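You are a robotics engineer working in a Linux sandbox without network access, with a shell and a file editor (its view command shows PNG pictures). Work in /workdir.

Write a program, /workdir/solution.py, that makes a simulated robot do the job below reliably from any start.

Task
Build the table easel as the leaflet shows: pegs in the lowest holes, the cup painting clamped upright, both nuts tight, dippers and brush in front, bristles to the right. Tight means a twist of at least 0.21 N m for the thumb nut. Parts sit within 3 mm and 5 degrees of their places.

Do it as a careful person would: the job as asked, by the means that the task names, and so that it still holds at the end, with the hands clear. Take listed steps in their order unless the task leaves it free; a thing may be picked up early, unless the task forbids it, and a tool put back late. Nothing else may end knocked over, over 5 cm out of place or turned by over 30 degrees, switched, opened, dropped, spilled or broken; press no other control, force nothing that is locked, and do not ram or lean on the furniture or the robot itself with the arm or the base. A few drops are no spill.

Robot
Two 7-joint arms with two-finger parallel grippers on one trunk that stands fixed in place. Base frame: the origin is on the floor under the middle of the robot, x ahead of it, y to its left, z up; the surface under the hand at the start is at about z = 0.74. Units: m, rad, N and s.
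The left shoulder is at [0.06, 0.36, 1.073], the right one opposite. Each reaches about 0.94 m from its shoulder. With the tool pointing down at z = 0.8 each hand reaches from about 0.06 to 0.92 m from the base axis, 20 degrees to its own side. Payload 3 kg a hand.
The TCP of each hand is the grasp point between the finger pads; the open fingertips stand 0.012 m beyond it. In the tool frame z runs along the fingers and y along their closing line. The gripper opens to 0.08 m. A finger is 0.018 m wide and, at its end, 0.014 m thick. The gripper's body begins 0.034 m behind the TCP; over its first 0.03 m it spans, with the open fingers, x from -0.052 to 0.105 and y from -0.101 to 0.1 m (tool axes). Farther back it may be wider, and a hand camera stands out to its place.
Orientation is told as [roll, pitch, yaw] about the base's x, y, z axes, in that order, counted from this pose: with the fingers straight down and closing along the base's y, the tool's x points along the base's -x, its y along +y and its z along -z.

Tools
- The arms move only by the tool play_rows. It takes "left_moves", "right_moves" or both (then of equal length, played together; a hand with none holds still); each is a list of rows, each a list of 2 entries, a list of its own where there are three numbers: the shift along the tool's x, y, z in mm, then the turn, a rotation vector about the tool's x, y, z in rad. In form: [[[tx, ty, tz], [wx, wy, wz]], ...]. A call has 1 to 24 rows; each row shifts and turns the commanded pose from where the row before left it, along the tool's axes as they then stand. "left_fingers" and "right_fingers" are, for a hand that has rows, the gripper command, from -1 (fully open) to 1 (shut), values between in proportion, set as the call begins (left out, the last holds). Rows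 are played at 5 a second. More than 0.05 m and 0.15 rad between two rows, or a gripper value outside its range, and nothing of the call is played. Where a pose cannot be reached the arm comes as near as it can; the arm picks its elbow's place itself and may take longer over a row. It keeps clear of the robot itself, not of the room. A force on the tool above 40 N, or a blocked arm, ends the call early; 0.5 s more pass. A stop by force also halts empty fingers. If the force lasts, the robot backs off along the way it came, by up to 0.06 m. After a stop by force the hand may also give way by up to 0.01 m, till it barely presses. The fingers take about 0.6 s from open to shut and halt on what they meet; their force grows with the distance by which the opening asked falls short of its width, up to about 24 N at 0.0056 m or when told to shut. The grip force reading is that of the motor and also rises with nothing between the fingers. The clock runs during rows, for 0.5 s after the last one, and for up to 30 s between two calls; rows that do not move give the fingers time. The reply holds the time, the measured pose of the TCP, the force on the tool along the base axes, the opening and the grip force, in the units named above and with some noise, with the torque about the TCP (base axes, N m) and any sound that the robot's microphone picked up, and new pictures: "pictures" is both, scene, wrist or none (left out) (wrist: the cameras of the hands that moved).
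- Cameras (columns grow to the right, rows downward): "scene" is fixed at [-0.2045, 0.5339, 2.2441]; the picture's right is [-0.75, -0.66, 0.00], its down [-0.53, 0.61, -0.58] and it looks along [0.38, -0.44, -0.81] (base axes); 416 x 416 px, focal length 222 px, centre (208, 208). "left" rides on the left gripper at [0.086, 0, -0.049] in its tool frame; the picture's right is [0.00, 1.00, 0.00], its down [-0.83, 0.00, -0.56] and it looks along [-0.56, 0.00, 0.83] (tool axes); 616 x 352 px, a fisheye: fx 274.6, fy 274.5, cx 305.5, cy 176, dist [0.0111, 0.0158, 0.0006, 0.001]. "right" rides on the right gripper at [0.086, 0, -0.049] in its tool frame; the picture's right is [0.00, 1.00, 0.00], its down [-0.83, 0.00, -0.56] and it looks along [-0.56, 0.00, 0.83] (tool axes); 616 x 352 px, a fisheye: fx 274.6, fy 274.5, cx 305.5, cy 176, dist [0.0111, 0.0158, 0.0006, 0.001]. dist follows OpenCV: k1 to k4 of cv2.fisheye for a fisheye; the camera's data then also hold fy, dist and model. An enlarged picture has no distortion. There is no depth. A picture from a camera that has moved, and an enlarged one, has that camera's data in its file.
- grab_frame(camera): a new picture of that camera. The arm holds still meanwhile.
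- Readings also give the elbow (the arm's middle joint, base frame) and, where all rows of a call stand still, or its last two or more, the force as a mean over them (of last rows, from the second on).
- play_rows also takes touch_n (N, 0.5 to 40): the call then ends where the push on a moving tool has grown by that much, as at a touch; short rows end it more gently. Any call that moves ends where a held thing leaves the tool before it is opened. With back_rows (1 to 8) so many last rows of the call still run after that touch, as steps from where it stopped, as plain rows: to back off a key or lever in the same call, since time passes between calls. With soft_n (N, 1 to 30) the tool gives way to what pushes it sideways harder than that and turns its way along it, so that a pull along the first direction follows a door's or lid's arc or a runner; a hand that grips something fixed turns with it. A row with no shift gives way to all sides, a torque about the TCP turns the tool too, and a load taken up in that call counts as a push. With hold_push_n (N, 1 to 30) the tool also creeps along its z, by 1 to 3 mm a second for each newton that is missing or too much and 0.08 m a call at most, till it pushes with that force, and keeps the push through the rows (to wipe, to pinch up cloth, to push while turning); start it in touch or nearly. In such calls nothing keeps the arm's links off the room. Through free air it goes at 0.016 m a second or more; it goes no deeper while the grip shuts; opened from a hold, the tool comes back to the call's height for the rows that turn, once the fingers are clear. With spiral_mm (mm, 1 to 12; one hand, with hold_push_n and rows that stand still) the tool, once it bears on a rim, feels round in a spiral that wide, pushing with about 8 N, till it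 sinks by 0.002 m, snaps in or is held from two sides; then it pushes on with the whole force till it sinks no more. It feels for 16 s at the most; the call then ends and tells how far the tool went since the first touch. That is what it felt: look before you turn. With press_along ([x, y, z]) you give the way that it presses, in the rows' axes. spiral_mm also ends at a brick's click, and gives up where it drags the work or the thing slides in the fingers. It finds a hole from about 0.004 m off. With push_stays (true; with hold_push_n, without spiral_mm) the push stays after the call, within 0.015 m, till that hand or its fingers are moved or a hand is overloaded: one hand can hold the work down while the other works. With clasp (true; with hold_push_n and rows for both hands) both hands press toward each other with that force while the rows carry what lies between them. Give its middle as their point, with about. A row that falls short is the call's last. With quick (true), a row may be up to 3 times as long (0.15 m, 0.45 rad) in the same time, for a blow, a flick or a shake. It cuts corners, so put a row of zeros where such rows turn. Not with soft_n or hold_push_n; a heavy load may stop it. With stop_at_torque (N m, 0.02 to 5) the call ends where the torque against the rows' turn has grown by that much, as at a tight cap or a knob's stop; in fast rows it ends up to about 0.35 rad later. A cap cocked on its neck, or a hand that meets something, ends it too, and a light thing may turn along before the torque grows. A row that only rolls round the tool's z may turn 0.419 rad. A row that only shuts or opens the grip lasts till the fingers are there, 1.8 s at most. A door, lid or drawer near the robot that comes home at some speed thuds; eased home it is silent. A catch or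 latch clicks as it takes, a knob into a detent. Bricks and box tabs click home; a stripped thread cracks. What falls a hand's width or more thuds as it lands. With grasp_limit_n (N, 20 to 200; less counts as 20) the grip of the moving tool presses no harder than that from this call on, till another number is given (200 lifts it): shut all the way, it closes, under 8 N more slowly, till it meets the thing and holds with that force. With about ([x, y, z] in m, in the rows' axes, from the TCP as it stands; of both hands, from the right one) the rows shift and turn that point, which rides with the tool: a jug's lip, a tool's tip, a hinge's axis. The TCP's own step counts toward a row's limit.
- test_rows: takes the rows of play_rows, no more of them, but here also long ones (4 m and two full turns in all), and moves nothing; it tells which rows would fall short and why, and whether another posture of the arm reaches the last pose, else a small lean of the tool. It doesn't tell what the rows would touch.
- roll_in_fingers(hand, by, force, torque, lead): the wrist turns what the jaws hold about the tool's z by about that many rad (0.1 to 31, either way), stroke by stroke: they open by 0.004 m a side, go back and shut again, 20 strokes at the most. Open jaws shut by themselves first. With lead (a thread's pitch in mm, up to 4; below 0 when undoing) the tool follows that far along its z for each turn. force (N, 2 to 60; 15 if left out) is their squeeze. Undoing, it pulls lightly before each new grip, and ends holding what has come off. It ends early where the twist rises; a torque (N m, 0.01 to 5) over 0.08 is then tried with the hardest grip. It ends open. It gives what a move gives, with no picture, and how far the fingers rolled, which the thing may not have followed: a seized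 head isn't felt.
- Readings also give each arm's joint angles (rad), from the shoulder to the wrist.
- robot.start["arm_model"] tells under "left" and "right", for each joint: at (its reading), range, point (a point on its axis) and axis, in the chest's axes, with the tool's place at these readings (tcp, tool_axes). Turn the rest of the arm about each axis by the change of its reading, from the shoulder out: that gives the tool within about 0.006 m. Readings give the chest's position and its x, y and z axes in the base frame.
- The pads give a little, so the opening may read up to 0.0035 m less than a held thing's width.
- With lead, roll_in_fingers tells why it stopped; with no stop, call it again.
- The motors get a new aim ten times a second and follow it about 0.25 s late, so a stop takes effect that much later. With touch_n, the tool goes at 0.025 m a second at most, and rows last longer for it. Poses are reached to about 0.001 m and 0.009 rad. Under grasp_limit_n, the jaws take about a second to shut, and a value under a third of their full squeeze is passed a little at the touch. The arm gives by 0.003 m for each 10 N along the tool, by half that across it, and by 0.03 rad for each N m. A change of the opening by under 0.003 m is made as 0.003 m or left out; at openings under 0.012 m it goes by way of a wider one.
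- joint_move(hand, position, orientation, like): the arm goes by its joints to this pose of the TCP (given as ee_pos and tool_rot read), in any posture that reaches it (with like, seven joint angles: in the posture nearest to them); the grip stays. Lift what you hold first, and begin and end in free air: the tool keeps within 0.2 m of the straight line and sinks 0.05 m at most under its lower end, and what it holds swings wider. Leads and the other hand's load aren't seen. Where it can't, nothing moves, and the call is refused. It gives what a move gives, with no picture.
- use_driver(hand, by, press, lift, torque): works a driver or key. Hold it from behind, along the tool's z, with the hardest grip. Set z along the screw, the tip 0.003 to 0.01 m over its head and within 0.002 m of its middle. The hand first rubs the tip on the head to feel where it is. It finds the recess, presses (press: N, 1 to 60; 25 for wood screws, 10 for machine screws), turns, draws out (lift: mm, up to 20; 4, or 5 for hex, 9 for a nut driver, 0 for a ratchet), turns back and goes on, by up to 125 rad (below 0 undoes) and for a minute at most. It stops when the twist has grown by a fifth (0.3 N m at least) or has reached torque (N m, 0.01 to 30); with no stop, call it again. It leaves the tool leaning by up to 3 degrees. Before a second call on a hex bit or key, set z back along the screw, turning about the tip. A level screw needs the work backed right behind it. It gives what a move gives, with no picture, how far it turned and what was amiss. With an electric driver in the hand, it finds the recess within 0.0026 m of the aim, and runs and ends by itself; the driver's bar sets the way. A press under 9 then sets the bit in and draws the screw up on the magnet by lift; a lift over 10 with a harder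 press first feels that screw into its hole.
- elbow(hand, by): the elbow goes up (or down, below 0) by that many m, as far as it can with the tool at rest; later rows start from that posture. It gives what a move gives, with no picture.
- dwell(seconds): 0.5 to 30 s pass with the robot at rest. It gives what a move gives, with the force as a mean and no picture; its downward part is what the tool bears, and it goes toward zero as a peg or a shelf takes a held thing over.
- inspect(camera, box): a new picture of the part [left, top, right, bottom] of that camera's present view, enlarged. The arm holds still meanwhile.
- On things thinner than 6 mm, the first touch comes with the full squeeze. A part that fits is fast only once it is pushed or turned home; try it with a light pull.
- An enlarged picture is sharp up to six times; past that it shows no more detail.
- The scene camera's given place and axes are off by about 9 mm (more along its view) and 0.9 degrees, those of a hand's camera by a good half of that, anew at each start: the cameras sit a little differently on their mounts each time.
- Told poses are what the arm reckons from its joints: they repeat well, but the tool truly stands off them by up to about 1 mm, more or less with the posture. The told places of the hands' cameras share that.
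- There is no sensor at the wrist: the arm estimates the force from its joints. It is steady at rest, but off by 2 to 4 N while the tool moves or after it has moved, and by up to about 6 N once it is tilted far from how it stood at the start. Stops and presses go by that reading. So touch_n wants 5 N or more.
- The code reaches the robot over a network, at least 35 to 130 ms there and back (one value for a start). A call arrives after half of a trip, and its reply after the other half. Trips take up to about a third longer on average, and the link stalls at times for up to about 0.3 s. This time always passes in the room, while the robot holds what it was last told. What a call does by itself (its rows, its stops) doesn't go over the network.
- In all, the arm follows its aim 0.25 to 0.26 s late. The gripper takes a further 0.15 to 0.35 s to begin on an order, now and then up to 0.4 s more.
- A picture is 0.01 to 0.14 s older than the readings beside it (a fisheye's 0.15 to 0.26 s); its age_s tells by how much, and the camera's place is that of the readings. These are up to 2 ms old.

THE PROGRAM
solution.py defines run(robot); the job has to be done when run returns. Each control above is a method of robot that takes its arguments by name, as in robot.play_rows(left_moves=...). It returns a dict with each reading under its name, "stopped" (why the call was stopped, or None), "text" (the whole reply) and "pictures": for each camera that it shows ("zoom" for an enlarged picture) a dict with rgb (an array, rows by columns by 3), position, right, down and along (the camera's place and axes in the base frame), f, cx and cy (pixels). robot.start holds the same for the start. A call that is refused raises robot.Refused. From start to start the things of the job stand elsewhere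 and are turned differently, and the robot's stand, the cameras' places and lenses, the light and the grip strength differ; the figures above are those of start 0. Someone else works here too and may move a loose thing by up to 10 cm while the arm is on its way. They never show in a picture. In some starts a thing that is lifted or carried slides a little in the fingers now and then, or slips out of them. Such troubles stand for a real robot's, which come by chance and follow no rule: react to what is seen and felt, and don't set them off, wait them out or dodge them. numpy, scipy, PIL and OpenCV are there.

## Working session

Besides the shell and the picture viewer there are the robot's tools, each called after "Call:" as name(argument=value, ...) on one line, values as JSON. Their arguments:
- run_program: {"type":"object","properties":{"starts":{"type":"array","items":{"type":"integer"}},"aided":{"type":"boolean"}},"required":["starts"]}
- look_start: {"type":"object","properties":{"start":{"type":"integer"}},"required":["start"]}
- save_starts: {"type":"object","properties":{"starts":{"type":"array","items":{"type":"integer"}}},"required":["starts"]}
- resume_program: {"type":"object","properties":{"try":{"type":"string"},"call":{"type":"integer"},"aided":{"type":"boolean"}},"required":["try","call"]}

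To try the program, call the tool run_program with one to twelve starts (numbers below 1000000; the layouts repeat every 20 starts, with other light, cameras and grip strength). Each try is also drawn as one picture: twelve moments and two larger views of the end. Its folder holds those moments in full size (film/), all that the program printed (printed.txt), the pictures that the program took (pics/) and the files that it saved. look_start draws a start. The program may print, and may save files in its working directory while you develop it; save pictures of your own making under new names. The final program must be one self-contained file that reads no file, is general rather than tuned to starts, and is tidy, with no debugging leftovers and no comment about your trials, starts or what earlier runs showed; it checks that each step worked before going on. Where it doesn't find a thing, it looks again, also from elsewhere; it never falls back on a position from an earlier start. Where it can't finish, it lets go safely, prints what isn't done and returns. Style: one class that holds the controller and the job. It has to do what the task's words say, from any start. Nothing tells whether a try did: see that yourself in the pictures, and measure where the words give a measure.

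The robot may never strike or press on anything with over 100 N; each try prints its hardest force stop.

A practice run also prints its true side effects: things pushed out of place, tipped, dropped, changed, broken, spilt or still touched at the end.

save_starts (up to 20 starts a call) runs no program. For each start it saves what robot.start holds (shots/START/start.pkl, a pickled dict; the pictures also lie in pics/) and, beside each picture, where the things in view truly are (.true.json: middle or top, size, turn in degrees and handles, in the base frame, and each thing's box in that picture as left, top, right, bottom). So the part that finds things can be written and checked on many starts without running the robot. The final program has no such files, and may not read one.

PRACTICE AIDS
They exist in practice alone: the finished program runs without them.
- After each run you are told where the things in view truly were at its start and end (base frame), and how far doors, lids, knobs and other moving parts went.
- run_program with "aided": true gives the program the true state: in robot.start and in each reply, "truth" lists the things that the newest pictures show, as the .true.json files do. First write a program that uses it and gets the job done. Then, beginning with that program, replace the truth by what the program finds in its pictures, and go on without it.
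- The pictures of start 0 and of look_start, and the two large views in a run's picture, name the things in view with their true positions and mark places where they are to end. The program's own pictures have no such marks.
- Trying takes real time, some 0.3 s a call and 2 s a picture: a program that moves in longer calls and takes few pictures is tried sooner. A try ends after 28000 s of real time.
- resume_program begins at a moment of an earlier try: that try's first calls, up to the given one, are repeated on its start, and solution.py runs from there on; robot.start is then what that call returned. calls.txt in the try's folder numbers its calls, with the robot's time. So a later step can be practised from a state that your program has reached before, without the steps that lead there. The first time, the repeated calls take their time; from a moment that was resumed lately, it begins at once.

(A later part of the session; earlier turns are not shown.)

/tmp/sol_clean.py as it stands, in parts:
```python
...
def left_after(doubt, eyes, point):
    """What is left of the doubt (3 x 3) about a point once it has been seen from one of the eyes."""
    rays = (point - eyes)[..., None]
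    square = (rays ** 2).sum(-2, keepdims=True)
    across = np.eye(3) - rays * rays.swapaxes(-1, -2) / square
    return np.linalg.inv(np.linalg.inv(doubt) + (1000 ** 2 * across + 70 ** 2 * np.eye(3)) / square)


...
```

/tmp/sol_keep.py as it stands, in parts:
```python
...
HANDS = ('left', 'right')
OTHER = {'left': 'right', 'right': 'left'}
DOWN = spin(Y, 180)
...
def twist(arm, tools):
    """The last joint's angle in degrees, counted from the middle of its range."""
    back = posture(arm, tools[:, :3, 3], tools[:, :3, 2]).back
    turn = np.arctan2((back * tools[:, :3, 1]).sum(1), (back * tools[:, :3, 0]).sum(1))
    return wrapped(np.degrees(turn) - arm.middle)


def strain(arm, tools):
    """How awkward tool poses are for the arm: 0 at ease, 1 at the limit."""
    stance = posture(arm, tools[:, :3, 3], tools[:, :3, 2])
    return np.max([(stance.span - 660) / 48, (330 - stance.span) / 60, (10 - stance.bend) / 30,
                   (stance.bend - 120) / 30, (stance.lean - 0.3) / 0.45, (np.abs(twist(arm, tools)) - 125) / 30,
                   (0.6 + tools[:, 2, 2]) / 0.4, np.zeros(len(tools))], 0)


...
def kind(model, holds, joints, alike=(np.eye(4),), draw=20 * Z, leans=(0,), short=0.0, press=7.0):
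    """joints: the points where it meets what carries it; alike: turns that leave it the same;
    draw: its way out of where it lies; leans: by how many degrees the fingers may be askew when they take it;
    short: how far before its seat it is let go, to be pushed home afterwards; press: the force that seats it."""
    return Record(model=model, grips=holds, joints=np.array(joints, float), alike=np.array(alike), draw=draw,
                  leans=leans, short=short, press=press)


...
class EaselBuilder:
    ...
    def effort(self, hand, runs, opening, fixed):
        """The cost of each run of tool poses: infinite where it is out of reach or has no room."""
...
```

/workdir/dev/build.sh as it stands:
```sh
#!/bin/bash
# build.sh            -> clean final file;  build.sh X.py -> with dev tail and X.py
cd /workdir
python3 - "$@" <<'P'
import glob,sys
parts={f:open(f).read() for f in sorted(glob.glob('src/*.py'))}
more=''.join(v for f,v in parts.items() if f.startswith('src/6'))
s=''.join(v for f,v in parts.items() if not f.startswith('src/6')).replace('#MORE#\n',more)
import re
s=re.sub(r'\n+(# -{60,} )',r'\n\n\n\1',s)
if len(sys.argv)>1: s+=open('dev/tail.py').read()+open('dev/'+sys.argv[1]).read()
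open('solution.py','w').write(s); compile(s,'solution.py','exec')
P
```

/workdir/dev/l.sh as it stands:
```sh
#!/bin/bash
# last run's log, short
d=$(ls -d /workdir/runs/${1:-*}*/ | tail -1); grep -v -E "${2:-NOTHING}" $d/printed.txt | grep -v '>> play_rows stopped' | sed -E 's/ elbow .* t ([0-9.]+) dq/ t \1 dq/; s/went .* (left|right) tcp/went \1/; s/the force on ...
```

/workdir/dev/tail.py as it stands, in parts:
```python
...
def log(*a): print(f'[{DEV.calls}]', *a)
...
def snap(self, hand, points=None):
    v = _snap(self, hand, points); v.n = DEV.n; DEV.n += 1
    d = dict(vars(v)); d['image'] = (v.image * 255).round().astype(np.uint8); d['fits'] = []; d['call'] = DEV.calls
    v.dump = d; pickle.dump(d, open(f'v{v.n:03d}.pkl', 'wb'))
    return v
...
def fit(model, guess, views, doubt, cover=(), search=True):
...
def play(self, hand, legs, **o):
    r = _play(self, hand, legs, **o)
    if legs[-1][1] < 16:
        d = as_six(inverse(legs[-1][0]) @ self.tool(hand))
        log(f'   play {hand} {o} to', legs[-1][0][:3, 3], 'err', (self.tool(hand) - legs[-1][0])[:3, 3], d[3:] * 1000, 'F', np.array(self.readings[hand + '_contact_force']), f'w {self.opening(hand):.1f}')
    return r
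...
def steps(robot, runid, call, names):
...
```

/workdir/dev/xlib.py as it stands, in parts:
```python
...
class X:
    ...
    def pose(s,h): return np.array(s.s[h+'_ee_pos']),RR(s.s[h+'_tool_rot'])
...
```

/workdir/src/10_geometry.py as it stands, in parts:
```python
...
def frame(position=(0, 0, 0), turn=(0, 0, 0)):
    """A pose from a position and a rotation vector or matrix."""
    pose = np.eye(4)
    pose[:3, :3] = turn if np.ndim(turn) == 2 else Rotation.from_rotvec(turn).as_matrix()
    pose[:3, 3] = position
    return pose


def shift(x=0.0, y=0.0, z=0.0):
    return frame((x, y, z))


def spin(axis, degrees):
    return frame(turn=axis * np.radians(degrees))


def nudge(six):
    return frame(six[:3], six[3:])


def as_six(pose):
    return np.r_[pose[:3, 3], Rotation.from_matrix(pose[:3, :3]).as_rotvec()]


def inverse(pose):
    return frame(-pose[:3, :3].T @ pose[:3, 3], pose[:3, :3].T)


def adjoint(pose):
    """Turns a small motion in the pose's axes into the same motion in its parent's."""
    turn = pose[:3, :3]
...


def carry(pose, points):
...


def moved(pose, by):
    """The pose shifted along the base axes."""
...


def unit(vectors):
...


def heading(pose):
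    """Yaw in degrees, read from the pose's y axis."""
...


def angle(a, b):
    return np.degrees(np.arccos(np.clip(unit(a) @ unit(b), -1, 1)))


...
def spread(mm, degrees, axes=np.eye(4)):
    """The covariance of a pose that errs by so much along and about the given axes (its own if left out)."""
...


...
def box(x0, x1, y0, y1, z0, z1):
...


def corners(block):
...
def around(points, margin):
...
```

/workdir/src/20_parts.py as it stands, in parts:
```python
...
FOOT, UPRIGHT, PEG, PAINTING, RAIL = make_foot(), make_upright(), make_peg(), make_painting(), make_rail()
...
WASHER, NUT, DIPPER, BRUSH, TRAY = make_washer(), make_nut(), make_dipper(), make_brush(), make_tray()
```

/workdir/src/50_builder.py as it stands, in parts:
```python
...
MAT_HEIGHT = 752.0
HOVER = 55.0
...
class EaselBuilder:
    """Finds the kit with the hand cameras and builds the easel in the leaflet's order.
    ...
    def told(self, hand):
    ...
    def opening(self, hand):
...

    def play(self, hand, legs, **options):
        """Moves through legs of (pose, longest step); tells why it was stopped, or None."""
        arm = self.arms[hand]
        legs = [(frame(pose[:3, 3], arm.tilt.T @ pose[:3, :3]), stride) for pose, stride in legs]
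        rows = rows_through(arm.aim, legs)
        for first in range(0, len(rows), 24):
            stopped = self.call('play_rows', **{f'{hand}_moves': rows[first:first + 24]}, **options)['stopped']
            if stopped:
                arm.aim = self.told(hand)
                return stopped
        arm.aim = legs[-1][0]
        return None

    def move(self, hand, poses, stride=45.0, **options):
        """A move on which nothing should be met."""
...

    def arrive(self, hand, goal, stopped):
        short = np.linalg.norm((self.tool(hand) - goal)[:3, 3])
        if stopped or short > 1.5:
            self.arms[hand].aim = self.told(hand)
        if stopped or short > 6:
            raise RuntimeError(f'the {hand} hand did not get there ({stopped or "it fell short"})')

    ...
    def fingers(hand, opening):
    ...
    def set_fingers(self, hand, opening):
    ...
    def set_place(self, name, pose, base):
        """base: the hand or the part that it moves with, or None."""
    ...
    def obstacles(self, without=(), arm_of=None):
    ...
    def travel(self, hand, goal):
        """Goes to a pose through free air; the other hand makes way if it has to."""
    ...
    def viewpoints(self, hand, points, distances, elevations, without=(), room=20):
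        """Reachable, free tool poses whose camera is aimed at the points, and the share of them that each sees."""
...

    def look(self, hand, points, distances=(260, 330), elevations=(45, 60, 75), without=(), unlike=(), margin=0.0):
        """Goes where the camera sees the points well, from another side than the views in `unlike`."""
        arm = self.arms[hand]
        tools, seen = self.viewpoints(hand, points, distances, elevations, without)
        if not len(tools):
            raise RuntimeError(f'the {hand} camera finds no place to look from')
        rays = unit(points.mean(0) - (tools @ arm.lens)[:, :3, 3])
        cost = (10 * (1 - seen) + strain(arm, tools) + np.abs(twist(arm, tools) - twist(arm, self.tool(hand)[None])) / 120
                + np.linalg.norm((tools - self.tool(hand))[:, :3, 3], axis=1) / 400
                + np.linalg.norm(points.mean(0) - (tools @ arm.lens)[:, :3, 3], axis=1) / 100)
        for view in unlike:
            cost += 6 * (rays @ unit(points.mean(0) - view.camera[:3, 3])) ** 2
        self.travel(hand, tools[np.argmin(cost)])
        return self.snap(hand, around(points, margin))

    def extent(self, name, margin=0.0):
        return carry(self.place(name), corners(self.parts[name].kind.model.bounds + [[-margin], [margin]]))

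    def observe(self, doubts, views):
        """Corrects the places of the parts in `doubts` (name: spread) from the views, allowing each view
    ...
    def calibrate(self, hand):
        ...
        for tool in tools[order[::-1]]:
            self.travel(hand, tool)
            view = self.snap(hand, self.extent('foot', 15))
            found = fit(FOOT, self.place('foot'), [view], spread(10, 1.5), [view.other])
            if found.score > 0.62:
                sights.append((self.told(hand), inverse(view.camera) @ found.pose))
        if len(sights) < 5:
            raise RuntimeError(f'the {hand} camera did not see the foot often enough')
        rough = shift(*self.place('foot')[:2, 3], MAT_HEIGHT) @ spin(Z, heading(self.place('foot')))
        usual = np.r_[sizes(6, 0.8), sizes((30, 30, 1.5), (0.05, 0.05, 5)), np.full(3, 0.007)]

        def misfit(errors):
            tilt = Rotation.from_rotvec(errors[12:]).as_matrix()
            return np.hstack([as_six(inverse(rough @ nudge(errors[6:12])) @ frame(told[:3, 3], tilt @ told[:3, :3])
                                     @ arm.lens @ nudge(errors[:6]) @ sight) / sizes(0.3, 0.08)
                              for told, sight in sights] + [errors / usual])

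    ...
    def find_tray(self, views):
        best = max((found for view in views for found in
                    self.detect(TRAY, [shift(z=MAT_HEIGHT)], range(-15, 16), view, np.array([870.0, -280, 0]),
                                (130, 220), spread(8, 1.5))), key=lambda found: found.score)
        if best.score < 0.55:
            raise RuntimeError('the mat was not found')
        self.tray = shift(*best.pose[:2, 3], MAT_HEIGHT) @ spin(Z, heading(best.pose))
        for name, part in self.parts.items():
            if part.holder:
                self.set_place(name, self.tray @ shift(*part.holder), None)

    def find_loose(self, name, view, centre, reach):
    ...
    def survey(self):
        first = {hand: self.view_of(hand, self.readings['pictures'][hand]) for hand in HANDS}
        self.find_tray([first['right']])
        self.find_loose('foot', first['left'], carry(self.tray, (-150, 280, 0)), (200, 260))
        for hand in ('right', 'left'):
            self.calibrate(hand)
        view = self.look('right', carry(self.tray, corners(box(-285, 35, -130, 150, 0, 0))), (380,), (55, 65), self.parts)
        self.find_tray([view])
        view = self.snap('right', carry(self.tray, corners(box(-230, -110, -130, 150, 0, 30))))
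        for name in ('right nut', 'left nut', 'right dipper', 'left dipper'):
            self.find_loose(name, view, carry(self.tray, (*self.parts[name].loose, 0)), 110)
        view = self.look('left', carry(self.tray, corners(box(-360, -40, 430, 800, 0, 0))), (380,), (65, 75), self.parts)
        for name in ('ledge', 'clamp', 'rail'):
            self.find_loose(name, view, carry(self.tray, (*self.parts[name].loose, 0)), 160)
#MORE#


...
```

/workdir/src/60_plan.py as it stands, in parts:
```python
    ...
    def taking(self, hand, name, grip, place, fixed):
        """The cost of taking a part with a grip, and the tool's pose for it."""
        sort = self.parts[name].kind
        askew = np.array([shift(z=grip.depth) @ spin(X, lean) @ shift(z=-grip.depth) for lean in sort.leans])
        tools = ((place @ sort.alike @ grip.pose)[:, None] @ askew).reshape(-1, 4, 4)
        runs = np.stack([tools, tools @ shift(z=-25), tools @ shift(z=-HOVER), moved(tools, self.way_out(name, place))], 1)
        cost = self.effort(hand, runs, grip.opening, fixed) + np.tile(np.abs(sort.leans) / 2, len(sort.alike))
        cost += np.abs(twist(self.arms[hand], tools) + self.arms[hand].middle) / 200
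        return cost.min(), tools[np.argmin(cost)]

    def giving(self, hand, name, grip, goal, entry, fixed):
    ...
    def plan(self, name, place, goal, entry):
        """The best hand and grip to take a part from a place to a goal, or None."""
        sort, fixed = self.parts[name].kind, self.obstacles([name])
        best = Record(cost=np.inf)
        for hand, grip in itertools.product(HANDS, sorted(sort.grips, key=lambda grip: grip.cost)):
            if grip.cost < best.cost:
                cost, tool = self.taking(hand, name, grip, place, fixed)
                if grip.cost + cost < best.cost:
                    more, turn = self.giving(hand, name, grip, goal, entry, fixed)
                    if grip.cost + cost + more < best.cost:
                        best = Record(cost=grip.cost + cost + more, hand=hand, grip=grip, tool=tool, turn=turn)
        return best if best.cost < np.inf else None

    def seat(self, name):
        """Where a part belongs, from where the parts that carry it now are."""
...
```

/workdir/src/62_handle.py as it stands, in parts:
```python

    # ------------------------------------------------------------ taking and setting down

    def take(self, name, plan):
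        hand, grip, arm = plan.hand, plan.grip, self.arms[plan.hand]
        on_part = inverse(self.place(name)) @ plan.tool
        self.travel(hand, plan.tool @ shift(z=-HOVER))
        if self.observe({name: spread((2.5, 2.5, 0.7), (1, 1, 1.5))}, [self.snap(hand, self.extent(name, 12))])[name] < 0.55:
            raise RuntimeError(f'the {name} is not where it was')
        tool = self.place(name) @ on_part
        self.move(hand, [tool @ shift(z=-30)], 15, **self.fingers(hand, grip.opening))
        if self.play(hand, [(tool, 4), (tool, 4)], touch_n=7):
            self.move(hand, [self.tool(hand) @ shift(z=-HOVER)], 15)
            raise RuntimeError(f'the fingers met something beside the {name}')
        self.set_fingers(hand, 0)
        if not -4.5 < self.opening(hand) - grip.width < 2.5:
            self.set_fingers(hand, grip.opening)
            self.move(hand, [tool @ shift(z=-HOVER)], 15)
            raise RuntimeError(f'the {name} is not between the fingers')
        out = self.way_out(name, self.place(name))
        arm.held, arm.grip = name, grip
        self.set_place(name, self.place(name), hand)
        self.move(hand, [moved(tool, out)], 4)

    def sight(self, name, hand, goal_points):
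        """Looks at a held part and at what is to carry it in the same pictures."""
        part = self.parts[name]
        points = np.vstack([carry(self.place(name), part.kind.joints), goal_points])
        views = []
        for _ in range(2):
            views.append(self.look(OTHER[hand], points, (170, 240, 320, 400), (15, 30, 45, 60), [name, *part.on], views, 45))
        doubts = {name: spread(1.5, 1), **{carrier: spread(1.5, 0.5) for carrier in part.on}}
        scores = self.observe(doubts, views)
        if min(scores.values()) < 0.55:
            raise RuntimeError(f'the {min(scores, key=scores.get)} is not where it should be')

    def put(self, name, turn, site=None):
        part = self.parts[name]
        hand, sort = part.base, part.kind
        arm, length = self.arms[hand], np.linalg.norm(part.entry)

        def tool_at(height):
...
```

```bash
cd /workdir; python3 - <<'P'
def sub(f,a,b):
    s=open(f).read(); assert s.count(a)==1,(f,a,s.count(a))
    open(f,'w').write(s.replace(a,b))
b='src/50_builder.py'
sub(b,'''    def arrive(self, hand, goal, stopped):''','''    def slide(self, hand, legs, **options):
        """Like play, but by legs of (shift from where the tool truly stands, longest step)."""
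        arm = self.arms[hand]
        start = frame(arm.aim[:3, 3], arm.tilt @ arm.aim[:3, :3])
        return self.play(hand, [(moved(start, by), stride) for by, stride in legs], **options)

    def arrive(self, hand, goal, stopped):''')
s=open(b).read()
i=s.index("    def look(self");j=s.index("    def extent(")
s=s[:i]+'''    def look(self, hand, points, distances=(260, 330), elevations=(45, 60, 75), without=(), margin=0.0,
             doubt=9 * np.eye(3)):
        """Goes where the camera sees the points well, and so that least of the doubt about them is left."""
        arm, middle = self.arms[hand], points.mean(0)
        tools, seen = self.viewpoints(hand, points, distances, elevations, without)
        if not len(tools):
            raise RuntimeError(f'the {hand} camera finds no place to look from')
        left = np.sqrt(np.trace(left_after(doubt, (tools @ arm.lens)[:, :3, 3], middle), axis1=1, axis2=2))
        cost = (10 * (1 - seen) + 8 * np.log(left) + strain(arm, tools)
                + np.abs(twist(arm, tools) - twist(arm, self.tool(hand)[None])) / 120
                + np.linalg.norm((tools - self.tool(hand))[:, :3, 3], axis=1) / 400)
        self.travel(hand, tools[np.argmin(cost)])
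        return self.snap(hand, around(points, margin))

'''+s[j:]
s=s.replace('''        self.tray = shift(*best.pose[:2, 3], MAT_HEIGHT) @ spin(Z, heading(best.pose))
        for name''','''        self.set_tray(best.pose)

    def set_tray(self, pose):
        self.tray = levelled(pose, MAT_HEIGHT)
        for name''')
s=s.replace("rough = shift(*self.place('foot')[:2, 3], MAT_HEIGHT) @ spin(Z, heading(self.place('foot')))","rough = levelled(self.place('foot'), MAT_HEIGHT)")
s=s.replace('''        view = self.look('right', carry(self.tray, corners(box(-285, 35, -130, 150, 0, 0))), (380,), (55, 65), self.parts)
        self.find_tray([view])
''','''        small = self.look('right', carry(self.tray, corners(box(-285, 35, -130, 150, 0, 0))), (380,), (55, 65), self.parts)
        self.find_tray([small])
''').replace('''            self.find_loose(name, view, carry(self.tray, (*self.parts[name].loose, 0)), 160)
''','''            self.find_loose(name, view, carry(self.tray, (*self.parts[name].loose, 0)), 160)
        self.set_tray(fit(TRAY, self.tray, [small, view], spread((2, 2, 0.5), (0.05, 0.05, 0.5))).pose)
''')
open(b,'w').write(s)
sub('src/10_geometry.py','''def angle(a, b):''','''def levelled(pose, height):
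    return shift(*pose[:2, 3], height) @ spin(Z, heading(pose))


def angle(a, b):''')
p='src/60_plan.py'
sub(p,'''        """The cost of taking a part with a grip, and the tool's pose for it."""''','''        """The cost of taking a part with a grip, the tool's pose for it, and the like turn of the part that it holds."""''')
sub(p,"return cost.min(), tools[np.argmin(cost)]\n","return cost.min(), tools[np.argmin(cost)], sort.alike[np.argmin(cost) // len(askew)]\n")
sub(p,"cost, tool = self.taking","cost, tool, like = self.taking")
sub(p,"tool=tool, turn=turn)","tool=tool, like=like, turn=turn)")
open('src/62_handle.py','w').write('''
    # ------------------------------------------------------------ taking and setting down

    def take(self, name, plan):
        hand, grip, arm, part = plan.hand, plan.grip, self.arms[plan.hand], self.parts[name]
        way_out = self.way_out(name, self.place(name))
        self.set_place(name, self.place(name) @ plan.like, part.base)
        on_part = inverse(self.place(name)) @ plan.tool
        self.travel(hand, plan.tool @ shift(z=-HOVER))
        resting = spread((2.5, 2.5, 0.7), (1, 1, 1.5), inverse(plan.like))
        if self.observe({name: resting}, [self.snap(hand, self.extent(name, 12))])[name] < 0.55:
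            raise RuntimeError(f'the {name} is not where it was')
        tool = self.place(name) @ on_part
        self.move(hand, [tool @ shift(z=-30)], 15, **self.fingers(hand, grip.opening))
        if self.play(hand, [(tool, 4), (tool, 4)], touch_n=7):
            self.move(hand, [self.tool(hand) @ shift(z=-HOVER)], 15)
            raise RuntimeError(f'the fingers met something beside the {name}')
        self.set_fingers(hand, 0)
        if not -4.5 < self.opening(hand) - grip.width < 2.5:
            self.set_fingers(hand, grip.opening)
            self.move(hand, [tool @ shift(z=-HOVER)], 15)
            raise RuntimeError(f'the {name} is not between the fingers')
        off = as_six(inverse(self.tool(hand)) @ self.place(name) @ grip.pose)
        arm.held, arm.grip = name, grip
        part.base, part.pose = hand, nudge(off * (1, 0, 1, 0, 1, 0)) @ inverse(grip.pose)
        self.move(hand, [moved(tool, way_out)], 4)

    def sight(self, name, goal_points):
        """Looks at a held part and at what is to carry it in the same pictures."""
        part = self.parts[name]
        place, hand = self.place(name), part.base
        doubts = {name: spread((2, 0.7, 2), (0.2, 2, 0.4), inverse(part.pose))}
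        doubts.update({carrier: spread((1.5, 1.5, 0.5), (0.1, 0.1, 0.5) if carrier == 'foot' else 0.6) for carrier in part.on})
        lever = place[:3, :3] @ adjoint(frame(-part.kind.joints[0]))[:3]
        doubt = lever @ doubts[name] @ lever.T + np.eye(3)
        points, views = np.vstack([carry(place, part.kind.joints), goal_points]), []
        for _ in range(2):
            views.append(self.look(OTHER[hand], points, (170, 240, 320, 400), (15, 30, 45, 60), [name, *part.on], 45, doubt))
            doubt = left_after(doubt, views[-1].camera[:3, 3], points.mean(0))
        scores = self.observe(doubts, views)
        if min(scores.values()) < 0.55:
            raise RuntimeError(f'the {min(scores, key=scores.get)} is not where it should be')

    def put(self, name, turn, site=None):
        part = self.parts[name]
        hand, sort = part.base, part.kind
        arm, length = self.arms[hand], np.linalg.norm(part.entry)

        def goal_at(height):
            return (self.seat(name) if site is None else site) @ frame(height * unit(part.entry)) @ turn

        def way_to(height):
            return carry(goal_at(height) - self.place(name), sort.joints.mean(0))

        def height():
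            return way_to(0) @ (way_to(0) - way_to(1))

        self.travel(hand, goal_at(length + 25) @ inverse(part.pose))
        self.move(hand, [goal_at(length + 10) @ inverse(part.pose)], 5)
        if site is None:
            self.sight(name, carry(goal_at(length), sort.joints))
        self.move(hand, [goal_at(length + 8) @ inverse(part.pose)], 3)
        self.slide(hand, [(way_to(length + 4), 2)] * 2)
        inside = max(length - 5, sort.short)
        stopped = self.slide(hand, [(way_to(inside), 1)], touch_n=6)
        if not stopped and not sort.short:
            self.slide(hand, [(way_to(min(inside, 3)), 4.5), (way_to(-2 - 0.3 * sort.press), 1)], touch_n=sort.press)
        if height() > sort.short + 2:
            left = height()
            self.slide(hand, [(way_to(length + 10), 4)])
            raise RuntimeError(f'the {name} stopped {left:.0f} mm short')
        self.slide(hand, [(way_to(height() + 0.5), 1)])
        self.set_fingers(hand, arm.grip.opening)
        clear = way_to(length + 25)
        self.set_place(name, self.place(name) @ inverse(turn), 'foot' if site is None else None)
        arm.held = None
        self.slide(hand, [(clear, 10)])

    def install(self, name, site=None):
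        part = self.parts[name]
        plan = self.plan(name, self.place(name), self.seat(name) if site is None else site, part.entry)
        self.take(name, plan)
        self.put(name, plan.turn, site)
        view = self.look(plan.hand, carry(self.place(name), part.kind.joints), margin=70)
        self.observe({name: spread(2, 1) if part.on else spread((2, 2, 0.5), (0.1, 0.1, 1))}, [view])
''')
P
cat >> dev/tail.py <<'P'
_slide = EaselBuilder.slide
def slide(self, hand, legs, **o):
    p = self.tool(hand)[:3, 3].copy(); EaselBuilder.play = _play
    try: r = _slide(self, hand, legs, **o)
    finally: EaselBuilder.play = play
    log(f'   slide {hand} {o} by', legs[-1][0], 'left', p + legs[-1][0] - self.tool(hand)[:3, 3], 'F', np.array(self.readings[hand + '_contact_force']), f'w {self.opening(hand):.1f}')
    return r
EaselBuilder.slide = slide
P
cat > dev/x.py <<'P'
def run(robot):
    steps(robot,None,0,['foot','right upright','left upright'])
P
dev/build.sh x.py
```

```text
(no output)
```

Call:
run_program(starts=[3])

```text
start 3: the program ran to its end; ended at 207 s after 111 calls; force stops 0; side effects: none; picture: runs/019_start3/film.png
truly, at the start (base frame, m): easel foot middle [0.693, -0.003, 0.771], turned 88.0 degrees; easel upright middle [0.889, 0.367, 0.877], turned -91.0 degrees; ledge peg middle [0.808, -0.192, 0.768], turned -91.0 degrees; thick washer middle [0.806, -0.322, 0.763], turned -91.0 degrees; small steel dipper middle [0.721, -0.321, 0.767], turned -91.0 degrees; easel upright middle [0.887, 0.267, 0.877], turned -91.0 degrees; ledge peg middle [0.807, -0.252, 0.768], turned -91.0 degrees; thick washer middle [0.806, -0.382, 0.763], turned -91.0 degrees; small steel dipper middle [0.721, -0.381, 0.767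], turned -91.0 degrees; dark easel ledge middle [0.599, 0.353, 0.76], turned -87.0 degrees; small cup painting middle [0.891, -0.293, 0.817], turned -91.0 degrees; easel clamp bar middle [0.745, 0.331, 0.761], turned 85.0 degrees; easel head rail middle [0.821, 0.303, 0.758], turned -91.0 degrees; black study brush middle [0.642, -0.28, 0.768], turned -91.0 degrees; thumb nut middle [0.706, -0.18, 0.76], turned 99.0 degrees; thumb nut middle [0.708, -0.258, 0.76], turned -137.0 degrees
truly, at the end (base frame, m): easel foot middle [0.68, -0.001, 0.771], turned -62.0 degrees; easel upright middle [0.663, 0.104, 0.877], turned 118.0 degrees; ledge peg middle [0.808, -0.192, 0.768], turned -91.0 degrees; thick washer middle [0.806, -0.322, 0.763], turned -91.0 degrees; small steel dipper middle [0.721, -0.321, 0.767], turned -91.0 degrees; easel upright middle [0.758, -0.072, 0.877], turned -62.0 degrees; ledge peg middle [0.807, -0.252, 0.768], turned -91.0 degrees; thick washer middle [0.806, -0.382, 0.763], turned -91.0 degrees; small steel dipper middle [0.721, -0.381, 0.767], turned -91.0 degrees; dark easel ledge middle [0.599, 0.353, 0.759], turned -87.0 degrees; small cup painting middle [0.891, -0.293, 0.817], turned -91.0 degrees; easel clamp bar middle [0.745, 0.331, 0.761], turned 85.0 degrees; easel head rail middle [0.821, 0.303, 0.758], turned -91.0 degrees; black study brush middle [0.642, -0.28, 0.768], turned -91.0 degrees; thumb nut middle [0.706, -0.18, 0.76], turned 99.0 degrees; thumb nut middle [0.708, -0.258, 0.76], turned -137.0 degrees
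 23.3 F [ 0.  -0.4  0. ]
[89]    play left {} to [887.36 366.87 992.37] err [0.64 0.23 0.43] [-4.47 -1.07  1.5 ] F [0.8 0.1 0.3] w 24.0
[89] PUT left upright
[92]    went [(728, 366, 1070), (661, 104, 1070)] left tcp [ 661.  104. 1009.] tw -96 lean 0.40 elbow [ 315.  295. 1266.] side 7 q [ 0.23  0.68  0.06  1.23  0.38  1.68 -2.4 ] t 175.0 dq 0.0
[93]    play left {} to [661.43 104.46 993.72] err [ 0.07  0.84 -0.12] [ 0.65 -2.17 -1.7 ] F [-0.1  0.4  1.2] w 24.0
[95]    went [(615, -320, 911), (586, 1, 870)] right tcp [644.  41. 852.] tw -5 lean 0.49 elbow [ 287. -234. 1270.] side 13 q [ 0.46  0.67  0.14  1.79  1.25  0.4  -1.87] t 179.5 dq 0.17
[99]    went [(587, 1, 852), (474, 0, 852)] right tcp [595. 105. 852.] tw -87 lean 0.49 elbow [ 168. -104. 1245.] side 85 q [ 1.36  0.81 -0.7   1.88 -0.51  0.15  1.45] t 189.4 dq 0.6
[100]    fit v22 UPRIGHT score 0.76 n 109 change [ 0.74 -1.01  2.12 -0.41  0.34  0.34]
[100]    fit v23 UPRIGHT score 0.81 n 114 change [ 2.45 -1.07 -1.15  0.27  0.15 -0.3 ]
[100]    fit v22 FOOT score 0.89 n 204 change [ 0.53 -0.72  0.47  0.23  0.09  0.2 ]
[100]    fit v23 FOOT score 0.87 n 178 change [-0.83 -1.8  -2.17 -0.22  0.33 -0.17]
[100]    obs left upright [660.28 105.61 794.05] [  -0.16    0.14 -150.93]
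[100]    obs foot [680.43  -0.82 753.15] [-0.04 -0.16 28.97]
[101]    play left {} to [663.15 103.56 990.52] err [-0.65  0.44  0.08] [ 1.88 -0.26 -3.35] F [-0.4  1.2  0.9] w 24.0
[102]    slide left {} by [ 1.04 -1.02 -4.08] left [-0.26  0.28  0.32] F [ 0.5 -0.7  1.6] w 24.0
[103]    slide left {'touch_n': 6} by [-0.24  0.29 -8.68] left [-0.04  0.19 -0.38] F [0.9 0.  1.6] w 24.0
[104]    slide left {'touch_n': 20} by [  0.04   0.21 -29.38] left [-1.16  0.41 -8.08] F [-2.6  1.7 17.3] w 24.0
[105]    slide left {} by [-1.03  0.11  0.5 ] left [-0.63 -0.19  0.5 ] F [-1.   1.  14.4] w 24.0
[106]    fingers left 40 40.0 0.1 F [-0.1  0.2  1.2]
[107]    slide left {} by [-1.08  0.25 50.92] left [1.22 0.05 6.72] F [-0.2 -0.5 -0.7] w 40.0
[109]    went [(662, 103, 1001), (742, 148, 920)] left tcp [741. 149. 910.] tw -91 lean 0.13 elbow [ 328.  283. 1243.] side -5 q [ 0.29  0.77 -0.02  1.32  0.16  1.19 -2.42] t 205.6 dq 0.05
[110]    fingers left 80.0 80.0 0.1 F [ 2.4 -2.5  0.6]
[111]    fit v24 UPRIGHT score 0.71 n 121 change [ 0.36 -0.27  1.84 -0.18  1.43  0.11]
[111]    obs left upright [663.57 103.14 757.9 ] [-0.09  0.7  29.06]
[111]   off seat [ 0.62 -0.89  0.73 -0.04  0.86  0.09]
[111] === STATE left upright robot time 206.8 real 230
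```

```bash
cd /workdir; dev/l.sh | sed -n '/tray/,$p' | tail -75
```

```text
[45]    STOP stopped in row 5 (right hand): touch
[45]    slide right {'touch_n': 7.0} by [ 0.01 -1.37 -4.88] left [ 0.41  0.33 -4.78] F [ 0.   1.2 -2.4] w 44.2
[46]    slide right {} by [0.44 0.34 0.5 ] left [-0.06 -0.06  0.3 ] F [-0.4  0.6 -4.2] w 44.2
[47]    fingers right 61 61.199999999999996 0.2 F [-0.1  2.3  0.5]
[48]    slide right {} by [-0.43  0.05 27.79] left [-0.43  0.05  0.39] F [-0.7  0.5 -0.7] w 61.2
[50]    went right [633. -28. 937.] tw -46 lean 0.01 t 102.7 dq 0.03
[51]    fingers right 80.0 80.0 0.0 F [-2.9  1.3  0.6]
[52]    fit v16 FOOT score 0.90 n 963 change [ 0.07 -0.61  0.3  -0.23  0.32 -0.09]
[52]    obs foot [680.48   0.41 753.17] [ 0.08 -0.17 29.  ]
[52] === STATE foot robot time 103.9 real 104
[52] TAKE right upright left 10.1 [885.68 268.64 956.  ] [  0.   -45.    -0.27] opening 40
[53]    went left [847. 269. 995.] tw 51 lean 0.10 t 106.5 dq 0.01
[54]    fit v17 UPRIGHT score 0.70 n 242 change [ 0.51 -3.25  1.23 -0.16 -0.18 -0.21]
[54]    obs right upright [886.27 266.05 756.29] [-0.08 -0.1  -0.25]
[55]    play left {'left_fingers': 0.0} to [864.65 266.46 977.46] err [-0.05 -0.06 -0.86] [ 1.68 -4.1   5.58] F [ 2.2 -1.  -0.5] w 40.0
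[56]    play left {'touch_n': 7} to [885.91 266.34 956.29] err [-0.31 -0.14 -0.09] [ 1.68 -4.1   5.58] F [ 1.6 -0.2  1.3] w 40.0
[57]    fingers left 0 24.0 23.1 F [ 1.5 -0.3  1.4]
[58]    play left {} to [885.91 266.34 992.29] err [-0.21  0.16 -0.59] [ 3.68 -4.1   5.59] F [ 0.3  0.3 -0.6] w 24.0
[58] PUT right upright
[59]    went right [ 460. -360. 1103.] tw -45 lean 0.01 t 116.5 dq 0.01
[62]    went left [ 759.  -70. 1008.] tw 108 lean 0.67 t 122.1 dq 0.05
[63]    play left {} to [758.74 -70.93 993.25] err [0.36 0.43 0.55] [2.   0.3  1.66] F [ 0.2 -0.4 -0.3] w 24.0
[66]    went right [ 760. -282.  890.] tw 51 lean 0.66 t 131.6 dq 0.06
[68]    went right [ 616. -320.  911.] tw 17 lean 0.61 t 133.9 dq 0.02
[69]    fit v18 UPRIGHT score 0.79 n 112 change [ 1.16 -1.09  4.11  0.17 -0.42  0.39]
[69]    fit v19 UPRIGHT score 0.77 n 119 change [-0.57  1.37  3.12 -0.06 -0.28  0.67]
[69]    fit v18 FOOT score 0.85 n 323 change [-0.87  0.76  1.99  0.   -0.19  0.11]
[69]    fit v19 FOOT score 0.80 n 269 change [-0.96  2.38  0.67 -0.14 -0.12  0.1 ]
[69]    obs right upright [761.54 -67.98 795.42] [ 0.23 -0.55 28.96]
[69]    obs foot [679.82   0.31 753.48] [-0.01 -0.19 28.97]
[70]    play left {} to [756.9  -71.8  989.81] err [-0.    0.5   0.29] [-0.71  1.81  0.12] F [2.9 0.2 0.2] w 24.0
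[71]    slide left {} by [ 0.38 -0.43 -4.29] left [-0.32  0.27  0.21] F [2.4 0.2 0.3] w 24.0
[72]    slide left {'touch_n': 6} by [-0.29  0.29 -8.79] left [-0.49  0.09  0.61] F [ 2.5 -0.5  1.2] w 24.0
[73]    slide left {'touch_n': 20} by [ -0.13   0.45 -28.38] left [ 0.47  1.05 -8.58] F [ 1.1 -1.5 13.2] w 24.0
[74]    slide left {} by [-0.14  0.87  0.5 ] left [0.16 0.67 0.5 ] F [ 1.5 -1.9 11.9] w 24.0
[75]    fingers left 40 40.0 0.0 F [ 1.8 -1.4  0.6]
[76]    slide left {} by [-0.16  0.59 50.51] left [-0.36 -1.21  6.91] F [ 2.4 -0.9  0.7] w 40.0
[79]    went left [672. -93. 910.] tw 98 lean 0.16 t 152.6 dq 0.01
[80]    fingers left 80.0 80.0 0.1 F [ 1.2 -0.6  1.4]
[81]    fit v20 UPRIGHT score 0.75 n 161 change [-1.93 -0.92  0.06 -0.32 -1.09 -0.25]
[81]    obs right upright [758.35 -72.03 757.54] [-0.26 -0.99 28.89]
[81]   off seat [-1.32 -1.32 -0.07 -0.25 -0.8  -0.08]
[81] === STATE right upright robot time 153.8 real 167
[81] TAKE left upright left 2.0 [886.15 368.63 956.  ] [  0.   -35.    -0.27] opening 40
[84]    went left [ 855.  368. 1001.] tw 44 lean 0.01 t 159.3 dq 0.01
[85]    fit v21 UPRIGHT score 0.77 n 294 change [ 1.92 -2.5   1.76 -0.13 -0.33  0.51]
[85]    obs left upright [887.84 366.6  756.37] [-0.08 -0.14  0.06]
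[86]    play left {'left_fingers': 0.0} to [870.09 366.88 980.9 ] err [ 1.01  0.02 -0.2 ] [-4.47 -0.07  1.5 ] F [ 1.2 -0.2  0.9] w 40.0
[87]    play left {'touch_n': 7} to [887.36 366.87 956.37] err [-0.16  0.43  0.03] [-4.47 -0.07  1.5 ] F [-0.2 -0.2  0.2] w 40.0
[88]    fingers left 0 24.0 23.3 F [ 0.  -0.4  0. ]
[89]    play left {} to [887.36 366.87 992.37] err [0.64 0.23 0.43] [-4.47 -1.07  1.5 ] F [0.8 0.1 0.3] w 24.0
[89] PUT left upright
[92]    went left [ 661.  104. 1009.] tw -96 lean 0.40 t 175.0 dq 0.0
[93]    play left {} to [661.43 104.46 993.72] err [ 0.07  0.84 -0.12] [ 0.65 -2.17 -1.7 ] F [-0.1  0.4  1.2] w 24.0
[95]    went right [644.  41. 852.] tw -5 lean 0.49 t 179.5 dq 0.17
[99]    went right [595. 105. 852.] tw -87 lean 0.49 t 189.4 dq 0.6
[100]    fit v22 UPRIGHT score 0.76 n 109 change [ 0.74 -1.01  2.12 -0.41  0.34  0.34]
[100]    fit v23 UPRIGHT score 0.81 n 114 change [ 2.45 -1.07 -1.15  0.27  0.15 -0.3 ]
[100]    fit v22 FOOT score 0.89 n 204 change [ 0.53 -0.72  0.47  0.23  0.09  0.2 ]
[100]    fit v23 FOOT score 0.87 n 178 change [-0.83 -1.8  -2.17 -0.22  0.33 -0.17]
[100]    obs left upright [660.28 105.61 794.05] [  -0.16    0.14 -150.93]
[100]    obs foot [680.43  -0.82 753.15] [-0.04 -0.16 28.97]
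[101]    play left {} to [663.15 103.56 990.52] err [-0.65  0.44  0.08] [ 1.88 -0.26 -3.35] F [-0.4  1.2  0.9] w 24.0
[102]    slide left {} by [ 1.04 -1.02 -4.08] left [-0.26  0.28  0.32] F [ 0.5 -0.7  1.6] w 24.0
[103]    slide left {'touch_n': 6} by [-0.24  0.29 -8.68] left [-0.04  0.19 -0.38] F [0.9 0.  1.6] w 24.0
[104]    slide left {'touch_n': 20} by [  0.04   0.21 -29.38] left [-1.16  0.41 -8.08] F [-2.6  1.7 17.3] w 24.0
[105]    slide left {} by [-1.03  0.11  0.5 ] left [-0.63 -0.19  0.5 ] F [-1.   1.  14.4] w 24.0
[106]    fingers left 40 40.0 0.1 F [-0.1  0.2  1.2]
[107]    slide left {} by [-1.08  0.25 50.92] left [1.22 0.05 6.72] F [-0.2 -0.5 -0.7] w 40.0
[109]    went left [741. 149. 910.] tw -91 lean 0.13 t 205.6 dq 0.05
[110]    fingers left 80.0 80.0 0.1 F [ 2.4 -2.5  0.6]
[111]    fit v24 UPRIGHT score 0.71 n 121 change [ 0.36 -0.27  1.84 -0.18  1.43  0.11]
[111]    obs left upright [663.57 103.14 757.9 ] [-0.09  0.7  29.06]
[111]   off seat [ 0.62 -0.89  0.73 -0.04  0.86  0.09]
[111] === STATE left upright robot time 206.8 real 230
```

```bash
cd /workdir; python3 - <<'P'
def sub(f,a,b):
    s=open(f).read(); assert s.count(a)==1,(f,a,s.count(a))
    open(f,'w').write(s.replace(a,b))
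h='src/62_handle.py'
sub(h,'''        self.slide(hand, [(way_to(height() + 0.5), 1)])
        self.set_fingers(hand, arm.grip.opening)
        clear = way_to(length + 25)
        self.set_place(name, self.place(name) @ inverse(turn), 'foot' if site is None else None)
        arm.held = None
        self.slide(hand, [(clear, 10)])
''','''        self.ease(hand, unit(way_to(1) - way_to(0)), free)
        self.set_fingers(hand, arm.grip.opening)
        clear = way_to(length + 25)
        self.set_place(name, self.place(name) @ inverse(turn), 'foot' if site is None else None)
        arm.held = None
        self.slide(hand, [(clear, 10)])
        arm.aim = self.told(hand)

    def ease(self, hand, back, free):
        """Backs off till the force on the tool is about what it was in free air."""
        for _ in range(3):
            push = (self.force(hand) - free) @ back
            if push < 4:
                return
            self.slide(hand, [(0.3 * push * back, 2)] * 2)

    def push_home(self, name):
        """Pushes a peg to its seat with the tips of the shut fingers."""
        seat, fixed = self.seat(name), self.obstacles([name])
        end = seat @ shift(PEG.bounds[0, 0])
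        tools = np.array([end @ spin(Z, yaw) @ spin(Y, -pitch) @ DOWN @ shift(9, 0, -12)
                          for yaw in (0, 10, -10) for pitch in (35, 30, 40)])
        runs = np.stack([moved(tools, -back * seat[:3, 0]) for back in (0, 20)], 1)
        costs = {hand: self.effort(hand, runs, 0, fixed) + np.arange(len(tools)) / 3 for hand in HANDS}
        hand = min(HANDS, key=lambda hand: costs[hand].min())
        home, before = runs[np.argmin(costs[hand])]
        self.travel(hand, moved(before, 45 * Z))
        self.set_fingers(hand, 0)
        self.move(hand, [before], 10)
        self.play(hand, [(moved(home, seat[:3, 0]), 1.5)] * 2, touch_n=12)
        self.move(hand, [before, moved(before, 45 * Z)], 10)
''')
sub(h,"        inside = max(length - 5, sort.short)\n","        inside, free = max(length - 5, sort.short), self.force(hand)\n")
sub(h,"        view = self.look(plan.hand,","        if part.kind.short:\n            self.push_home(name)\n            self.set_place(name, self.seat(name), 'foot')\n        view = self.look(plan.hand,")
sub('src/50_builder.py','''    def play(self, hand''','''    def force(self, hand):
        return np.array(self.readings[f'{hand}_contact_force'])

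    def play(self, hand''')
P
cat > dev/x.py <<'P'
def run(robot):
    steps(robot,'019',111,['right peg','left peg'])
P
dev/build.sh x.py
```

```text
(no output)
```

Call:
resume_program(try="019_start3", call=111)

```text
start 3: the program ran to its end; ended at 237 s after 19 calls; force stops 0; side effects: easel peg0 is still touched; picture: runs/020_start3/film.png
truly, at the start (base frame, m): easel foot middle [0.693, -0.003, 0.771], turned 88.0 degrees; easel upright middle [0.889, 0.367, 0.877], turned -91.0 degrees; ledge peg middle [0.808, -0.192, 0.768], turned -91.0 degrees; thick washer middle [0.806, -0.322, 0.763], turned -91.0 degrees; small steel dipper middle [0.721, -0.321, 0.767], turned -91.0 degrees; easel upright middle [0.887, 0.267, 0.877], turned -91.0 degrees; ledge peg middle [0.807, -0.252, 0.768], turned -91.0 degrees; thick washer middle [0.806, -0.382, 0.763], turned -91.0 degrees; small steel dipper middle [0.721, -0.381, 0.767], turned -91.0 degrees; dark easel ledge middle [0.599, 0.353, 0.76], turned -87.0 degrees; small cup painting middle [0.891, -0.293, 0.817], turned -91.0 degrees; easel clamp bar middle [0.745, 0.331, 0.761], turned 85.0 degrees; easel head rail middle [0.821, 0.303, 0.758], turned -91.0 degrees; black study brush middle [0.642, -0.28, 0.768], turned -91.0 degrees; thumb nut middle [0.706, -0.18, 0.76], turned 99.0 degrees; thumb nut middle [0.708, -0.258, 0.76], turned -137.0 degrees
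truly, at the end (base frame, m): easel foot middle [0.68, -0.001, 0.771], turned -62.0 degrees; easel upright middle [0.663, 0.104, 0.877], turned 118.0 degrees; ledge peg middle [0.726, -0.091, 0.8], turned -61.0 degrees; thick washer middle [0.806, -0.322, 0.763], turned -91.0 degrees; small steel dipper middle [0.721, -0.321, 0.767], turned -91.0 degrees; easel upright middle [0.758, -0.072, 0.877], turned -62.0 degrees; ledge peg middle [0.807, -0.252, 0.768], turned -91.0 degrees; thick washer middle [0.806, -0.382, 0.763], turned -91.0 degrees; small steel dipper middle [0.721, -0.381, 0.767], turned -91.0 degrees; dark easel ledge middle [0.599, 0.353, 0.759], turned -87.0 degrees; small cup painting middle [0.891, -0.293, 0.817], turned -91.0 degrees; easel clamp bar middle [0.745, 0.331, 0.761], turned 85.0 degrees; easel head rail middle [0.821, 0.303, 0.758], turned -91.0 degrees; black study brush middle [0.642, -0.28, 0.768], turned -91.0 degrees; thumb nut middle [0.706, -0.18, 0.76], turned 99.0 degrees; thumb nut middle [0.708, -0.258, 0.76], turned -137.0 degrees
.48] [10.   -0.11  0.11]
[116]    play right {'right_fingers': 0.35} to [ 775.16 -198.5   800.29] err [ 0.34  0.1  -0.09] [1.25 0.25 2.55] F [0.4 1.9 2.3] w 25.7
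[117]    play right {'touch_n': 7} to [ 788.35 -193.79  773.76] err [-0.05  0.09  0.24] [1.25 0.25 2.55] F [-1.5  1.3  1.7] w 25.7
[118]    fingers right 0 12.7 22.9 F [-1.5  1.5  1.5]
[119]    play right {} to [ 768.35 -193.69  773.76] err [-0.05  0.19  0.34] [1.25 0.25 2.55] F [0.5 2.4 1.2] w 12.7
[119] PUT right peg
[121]    went [(700, -210, 820), (697, -109, 807)] right tcp [ 697. -109.  806.] tw -40 lean 0.33 elbow [ 333. -333. 1250.] side -49 q [-0.03  0.76  0.44  1.92  0.45  0.11 -0.64] t 223.7 dq 0.03
[122]    play right {} to [ 710.08 -101.51  806.76] err [-0.08 -0.29  0.14] [-0.02  1.1   0.84] F [-1.3  2.3  0.8] w 12.7
[125]    went [(674, 169, 1070), (621, 134, 1070)] left tcp [621. 135. 995.] tw 4 lean 0.30 elbow [ 178.  316. 1374.] side -10 q [ 0.36  0.14  0.    2.2   0.59  0.52 -1.17] t 231.4 dq 0.04
[129]    went [(621, 135, 1020), (648, 173, 1020)] left tcp [800. 124. 904.] tw -55 lean 0.65 elbow [ 371.  317. 1162.] side -1 q [ 0.12  1.04  0.06  0.95  0.68  1.31 -1.91] t 237.0 dq 0.09
[130]    fit v26 PEG score 0.41 n 112 change [-1.41 -0.94 -4.    0.01 -0.21 -0.03]
[130]    fit v27 PEG score 0.55 n 146 change [-3.06 -2.9  -0.3  -0.04  0.43  0.26]
[130]    fit v26 UPRIGHT score 0.77 n 124 change [-0.63  5.47  0.   -1.18  0.98 -0.22]
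[130]    fit v27 UPRIGHT score 0.74 n 170 change [ 1.19  1.76  0.87 -0.27  1.57  0.23]
[130]    obs right peg [726.26 -91.17 801.39] [14.72 -0.59 28.98]
[130]    obs right upright [758.73 -72.33 757.31] [-0.13  0.08 28.85]
[130] Traceback (most recent call last):
  File "solution.py", line 1317, in steps
    for n in names: b.install(n, b.site if n == 'foot' else None)
                    ~~~~~~~~~^^^^^^^^^^^^^^^^^^^^^^^^^^^^^^^^^^^^
  File "solution.py", line 1273, in g
    r = f(self, *a, **k)
  File "solution.py", line 1223, in install
    self.put(name, plan.turn, site)
    ~~~~~~~~^^^^^^^^^^^^^^^^^^^^^^^
  File "solution.py", line 1273, in g
    r = f(self, *a, **k)
  File "solution.py", line 1176, in put
    self.sight(name, carry(goal_at(length), sort.joints))
    ~~~~~~~~~~^^^^^^^^^^^^^^^^^^^^^^^^^^^^^^^^^^^^^^^^^^^
  File "solution.py", line 1157, in sight
    raise RuntimeError(f'the {min(scores, key=scores.get)} is not where it should be')
RuntimeError: the right peg is not where it should be

[130] === STATE crash robot time 237.0 real 221
```

```bash
cd /workdir; dev/l.sh
```

```text
[111] TAKE right peg right 14.6 [ 788.85 -191.85  773.81] [ 11.1  -25.58  -5.11] opening 26
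[114]    went right [ 764. -200.  822.] tw -61 lean 0.06 t 213.1 dq 0.03
[115]    fit v25 PEG score 0.77 n 107 change [-1.58 -2.03  0.82  0.   -0.05  0.39]
[115]    obs right peg [ 807.99 -192.81  768.48] [10.   -0.11  0.11]
[116]    play right {'right_fingers': 0.35} to [ 775.16 -198.5   800.29] err [ 0.34  0.1  -0.09] [1.25 0.25 2.55] F [0.4 1.9 2.3] w 25.7
[117]    play right {'touch_n': 7} to [ 788.35 -193.79  773.76] err [-0.05  0.09  0.24] [1.25 0.25 2.55] F [-1.5  1.3  1.7] w 25.7
[118]    fingers right 0 12.7 22.9 F [-1.5  1.5  1.5]
[119]    play right {} to [ 768.35 -193.69  773.76] err [-0.05  0.19  0.34] [1.25 0.25 2.55] F [0.5 2.4 1.2] w 12.7
[119] PUT right peg
[121]    went right [ 697. -109.  806.] tw -40 lean 0.33 t 223.7 dq 0.03
[122]    play right {} to [ 710.08 -101.51  806.76] err [-0.08 -0.29  0.14] [-0.02  1.1   0.84] F [-1.3  2.3  0.8] w 12.7
[125]    went left [621. 135. 995.] tw 4 lean 0.30 t 231.4 dq 0.04
[129]    went left [800. 124. 904.] tw -55 lean 0.65 t 237.0 dq 0.09
[130]    fit v26 PEG score 0.41 n 112 change [-1.41 -0.94 -4.    0.01 -0.21 -0.03]
[130]    fit v27 PEG score 0.55 n 146 change [-3.06 -2.9  -0.3  -0.04  0.43  0.26]
[130]    fit v26 UPRIGHT score 0.77 n 124 change [-0.63  5.47  0.   -1.18  0.98 -0.22]
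[130]    fit v27 UPRIGHT score 0.74 n 170 change [ 1.19  1.76  0.87 -0.27  1.57  0.23]
[130]    obs right peg [726.26 -91.17 801.39] [14.72 -0.59 28.98]
[130]    obs right upright [758.73 -72.33 757.31] [-0.13  0.08 28.85]
[130] Traceback (most recent call last):
  File "solution.py", line 1317, in steps
    for n in names: b.install(n, b.site if n == 'foot' else None)
                    ~~~~~~~~~^^^^^^^^^^^^^^^^^^^^^^^^^^^^^^^^^^^^
  File "solution.py", line 1273, in g
    r = f(self, *a, **k)
  File "solution.py", line 1223, in install
    self.put(name, plan.turn, site)
    ~~~~~~~~^^^^^^^^^^^^^^^^^^^^^^^
  File "solution.py", line 1273, in g
    r = f(self, *a, **k)
  File "solution.py", line 1176, in put
    self.sight(name, carry(goal_at(length), sort.joints))
    ~~~~~~~~~~^^^^^^^^^^^^^^^^^^^^^^^^^^^^^^^^^^^^^^^^^^^
  File "solution.py", line 1157, in sight
    raise RuntimeError(f'the {min(scores, key=scores.get)} is not where it should be')
RuntimeError: the right peg is not where it should be

[130] === STATE crash robot time 237.0 real 221
```

```bash
cd /workdir; python3 dev/v.py 020 '[25,26,27]' 3 660
```

```text
(no output)
```

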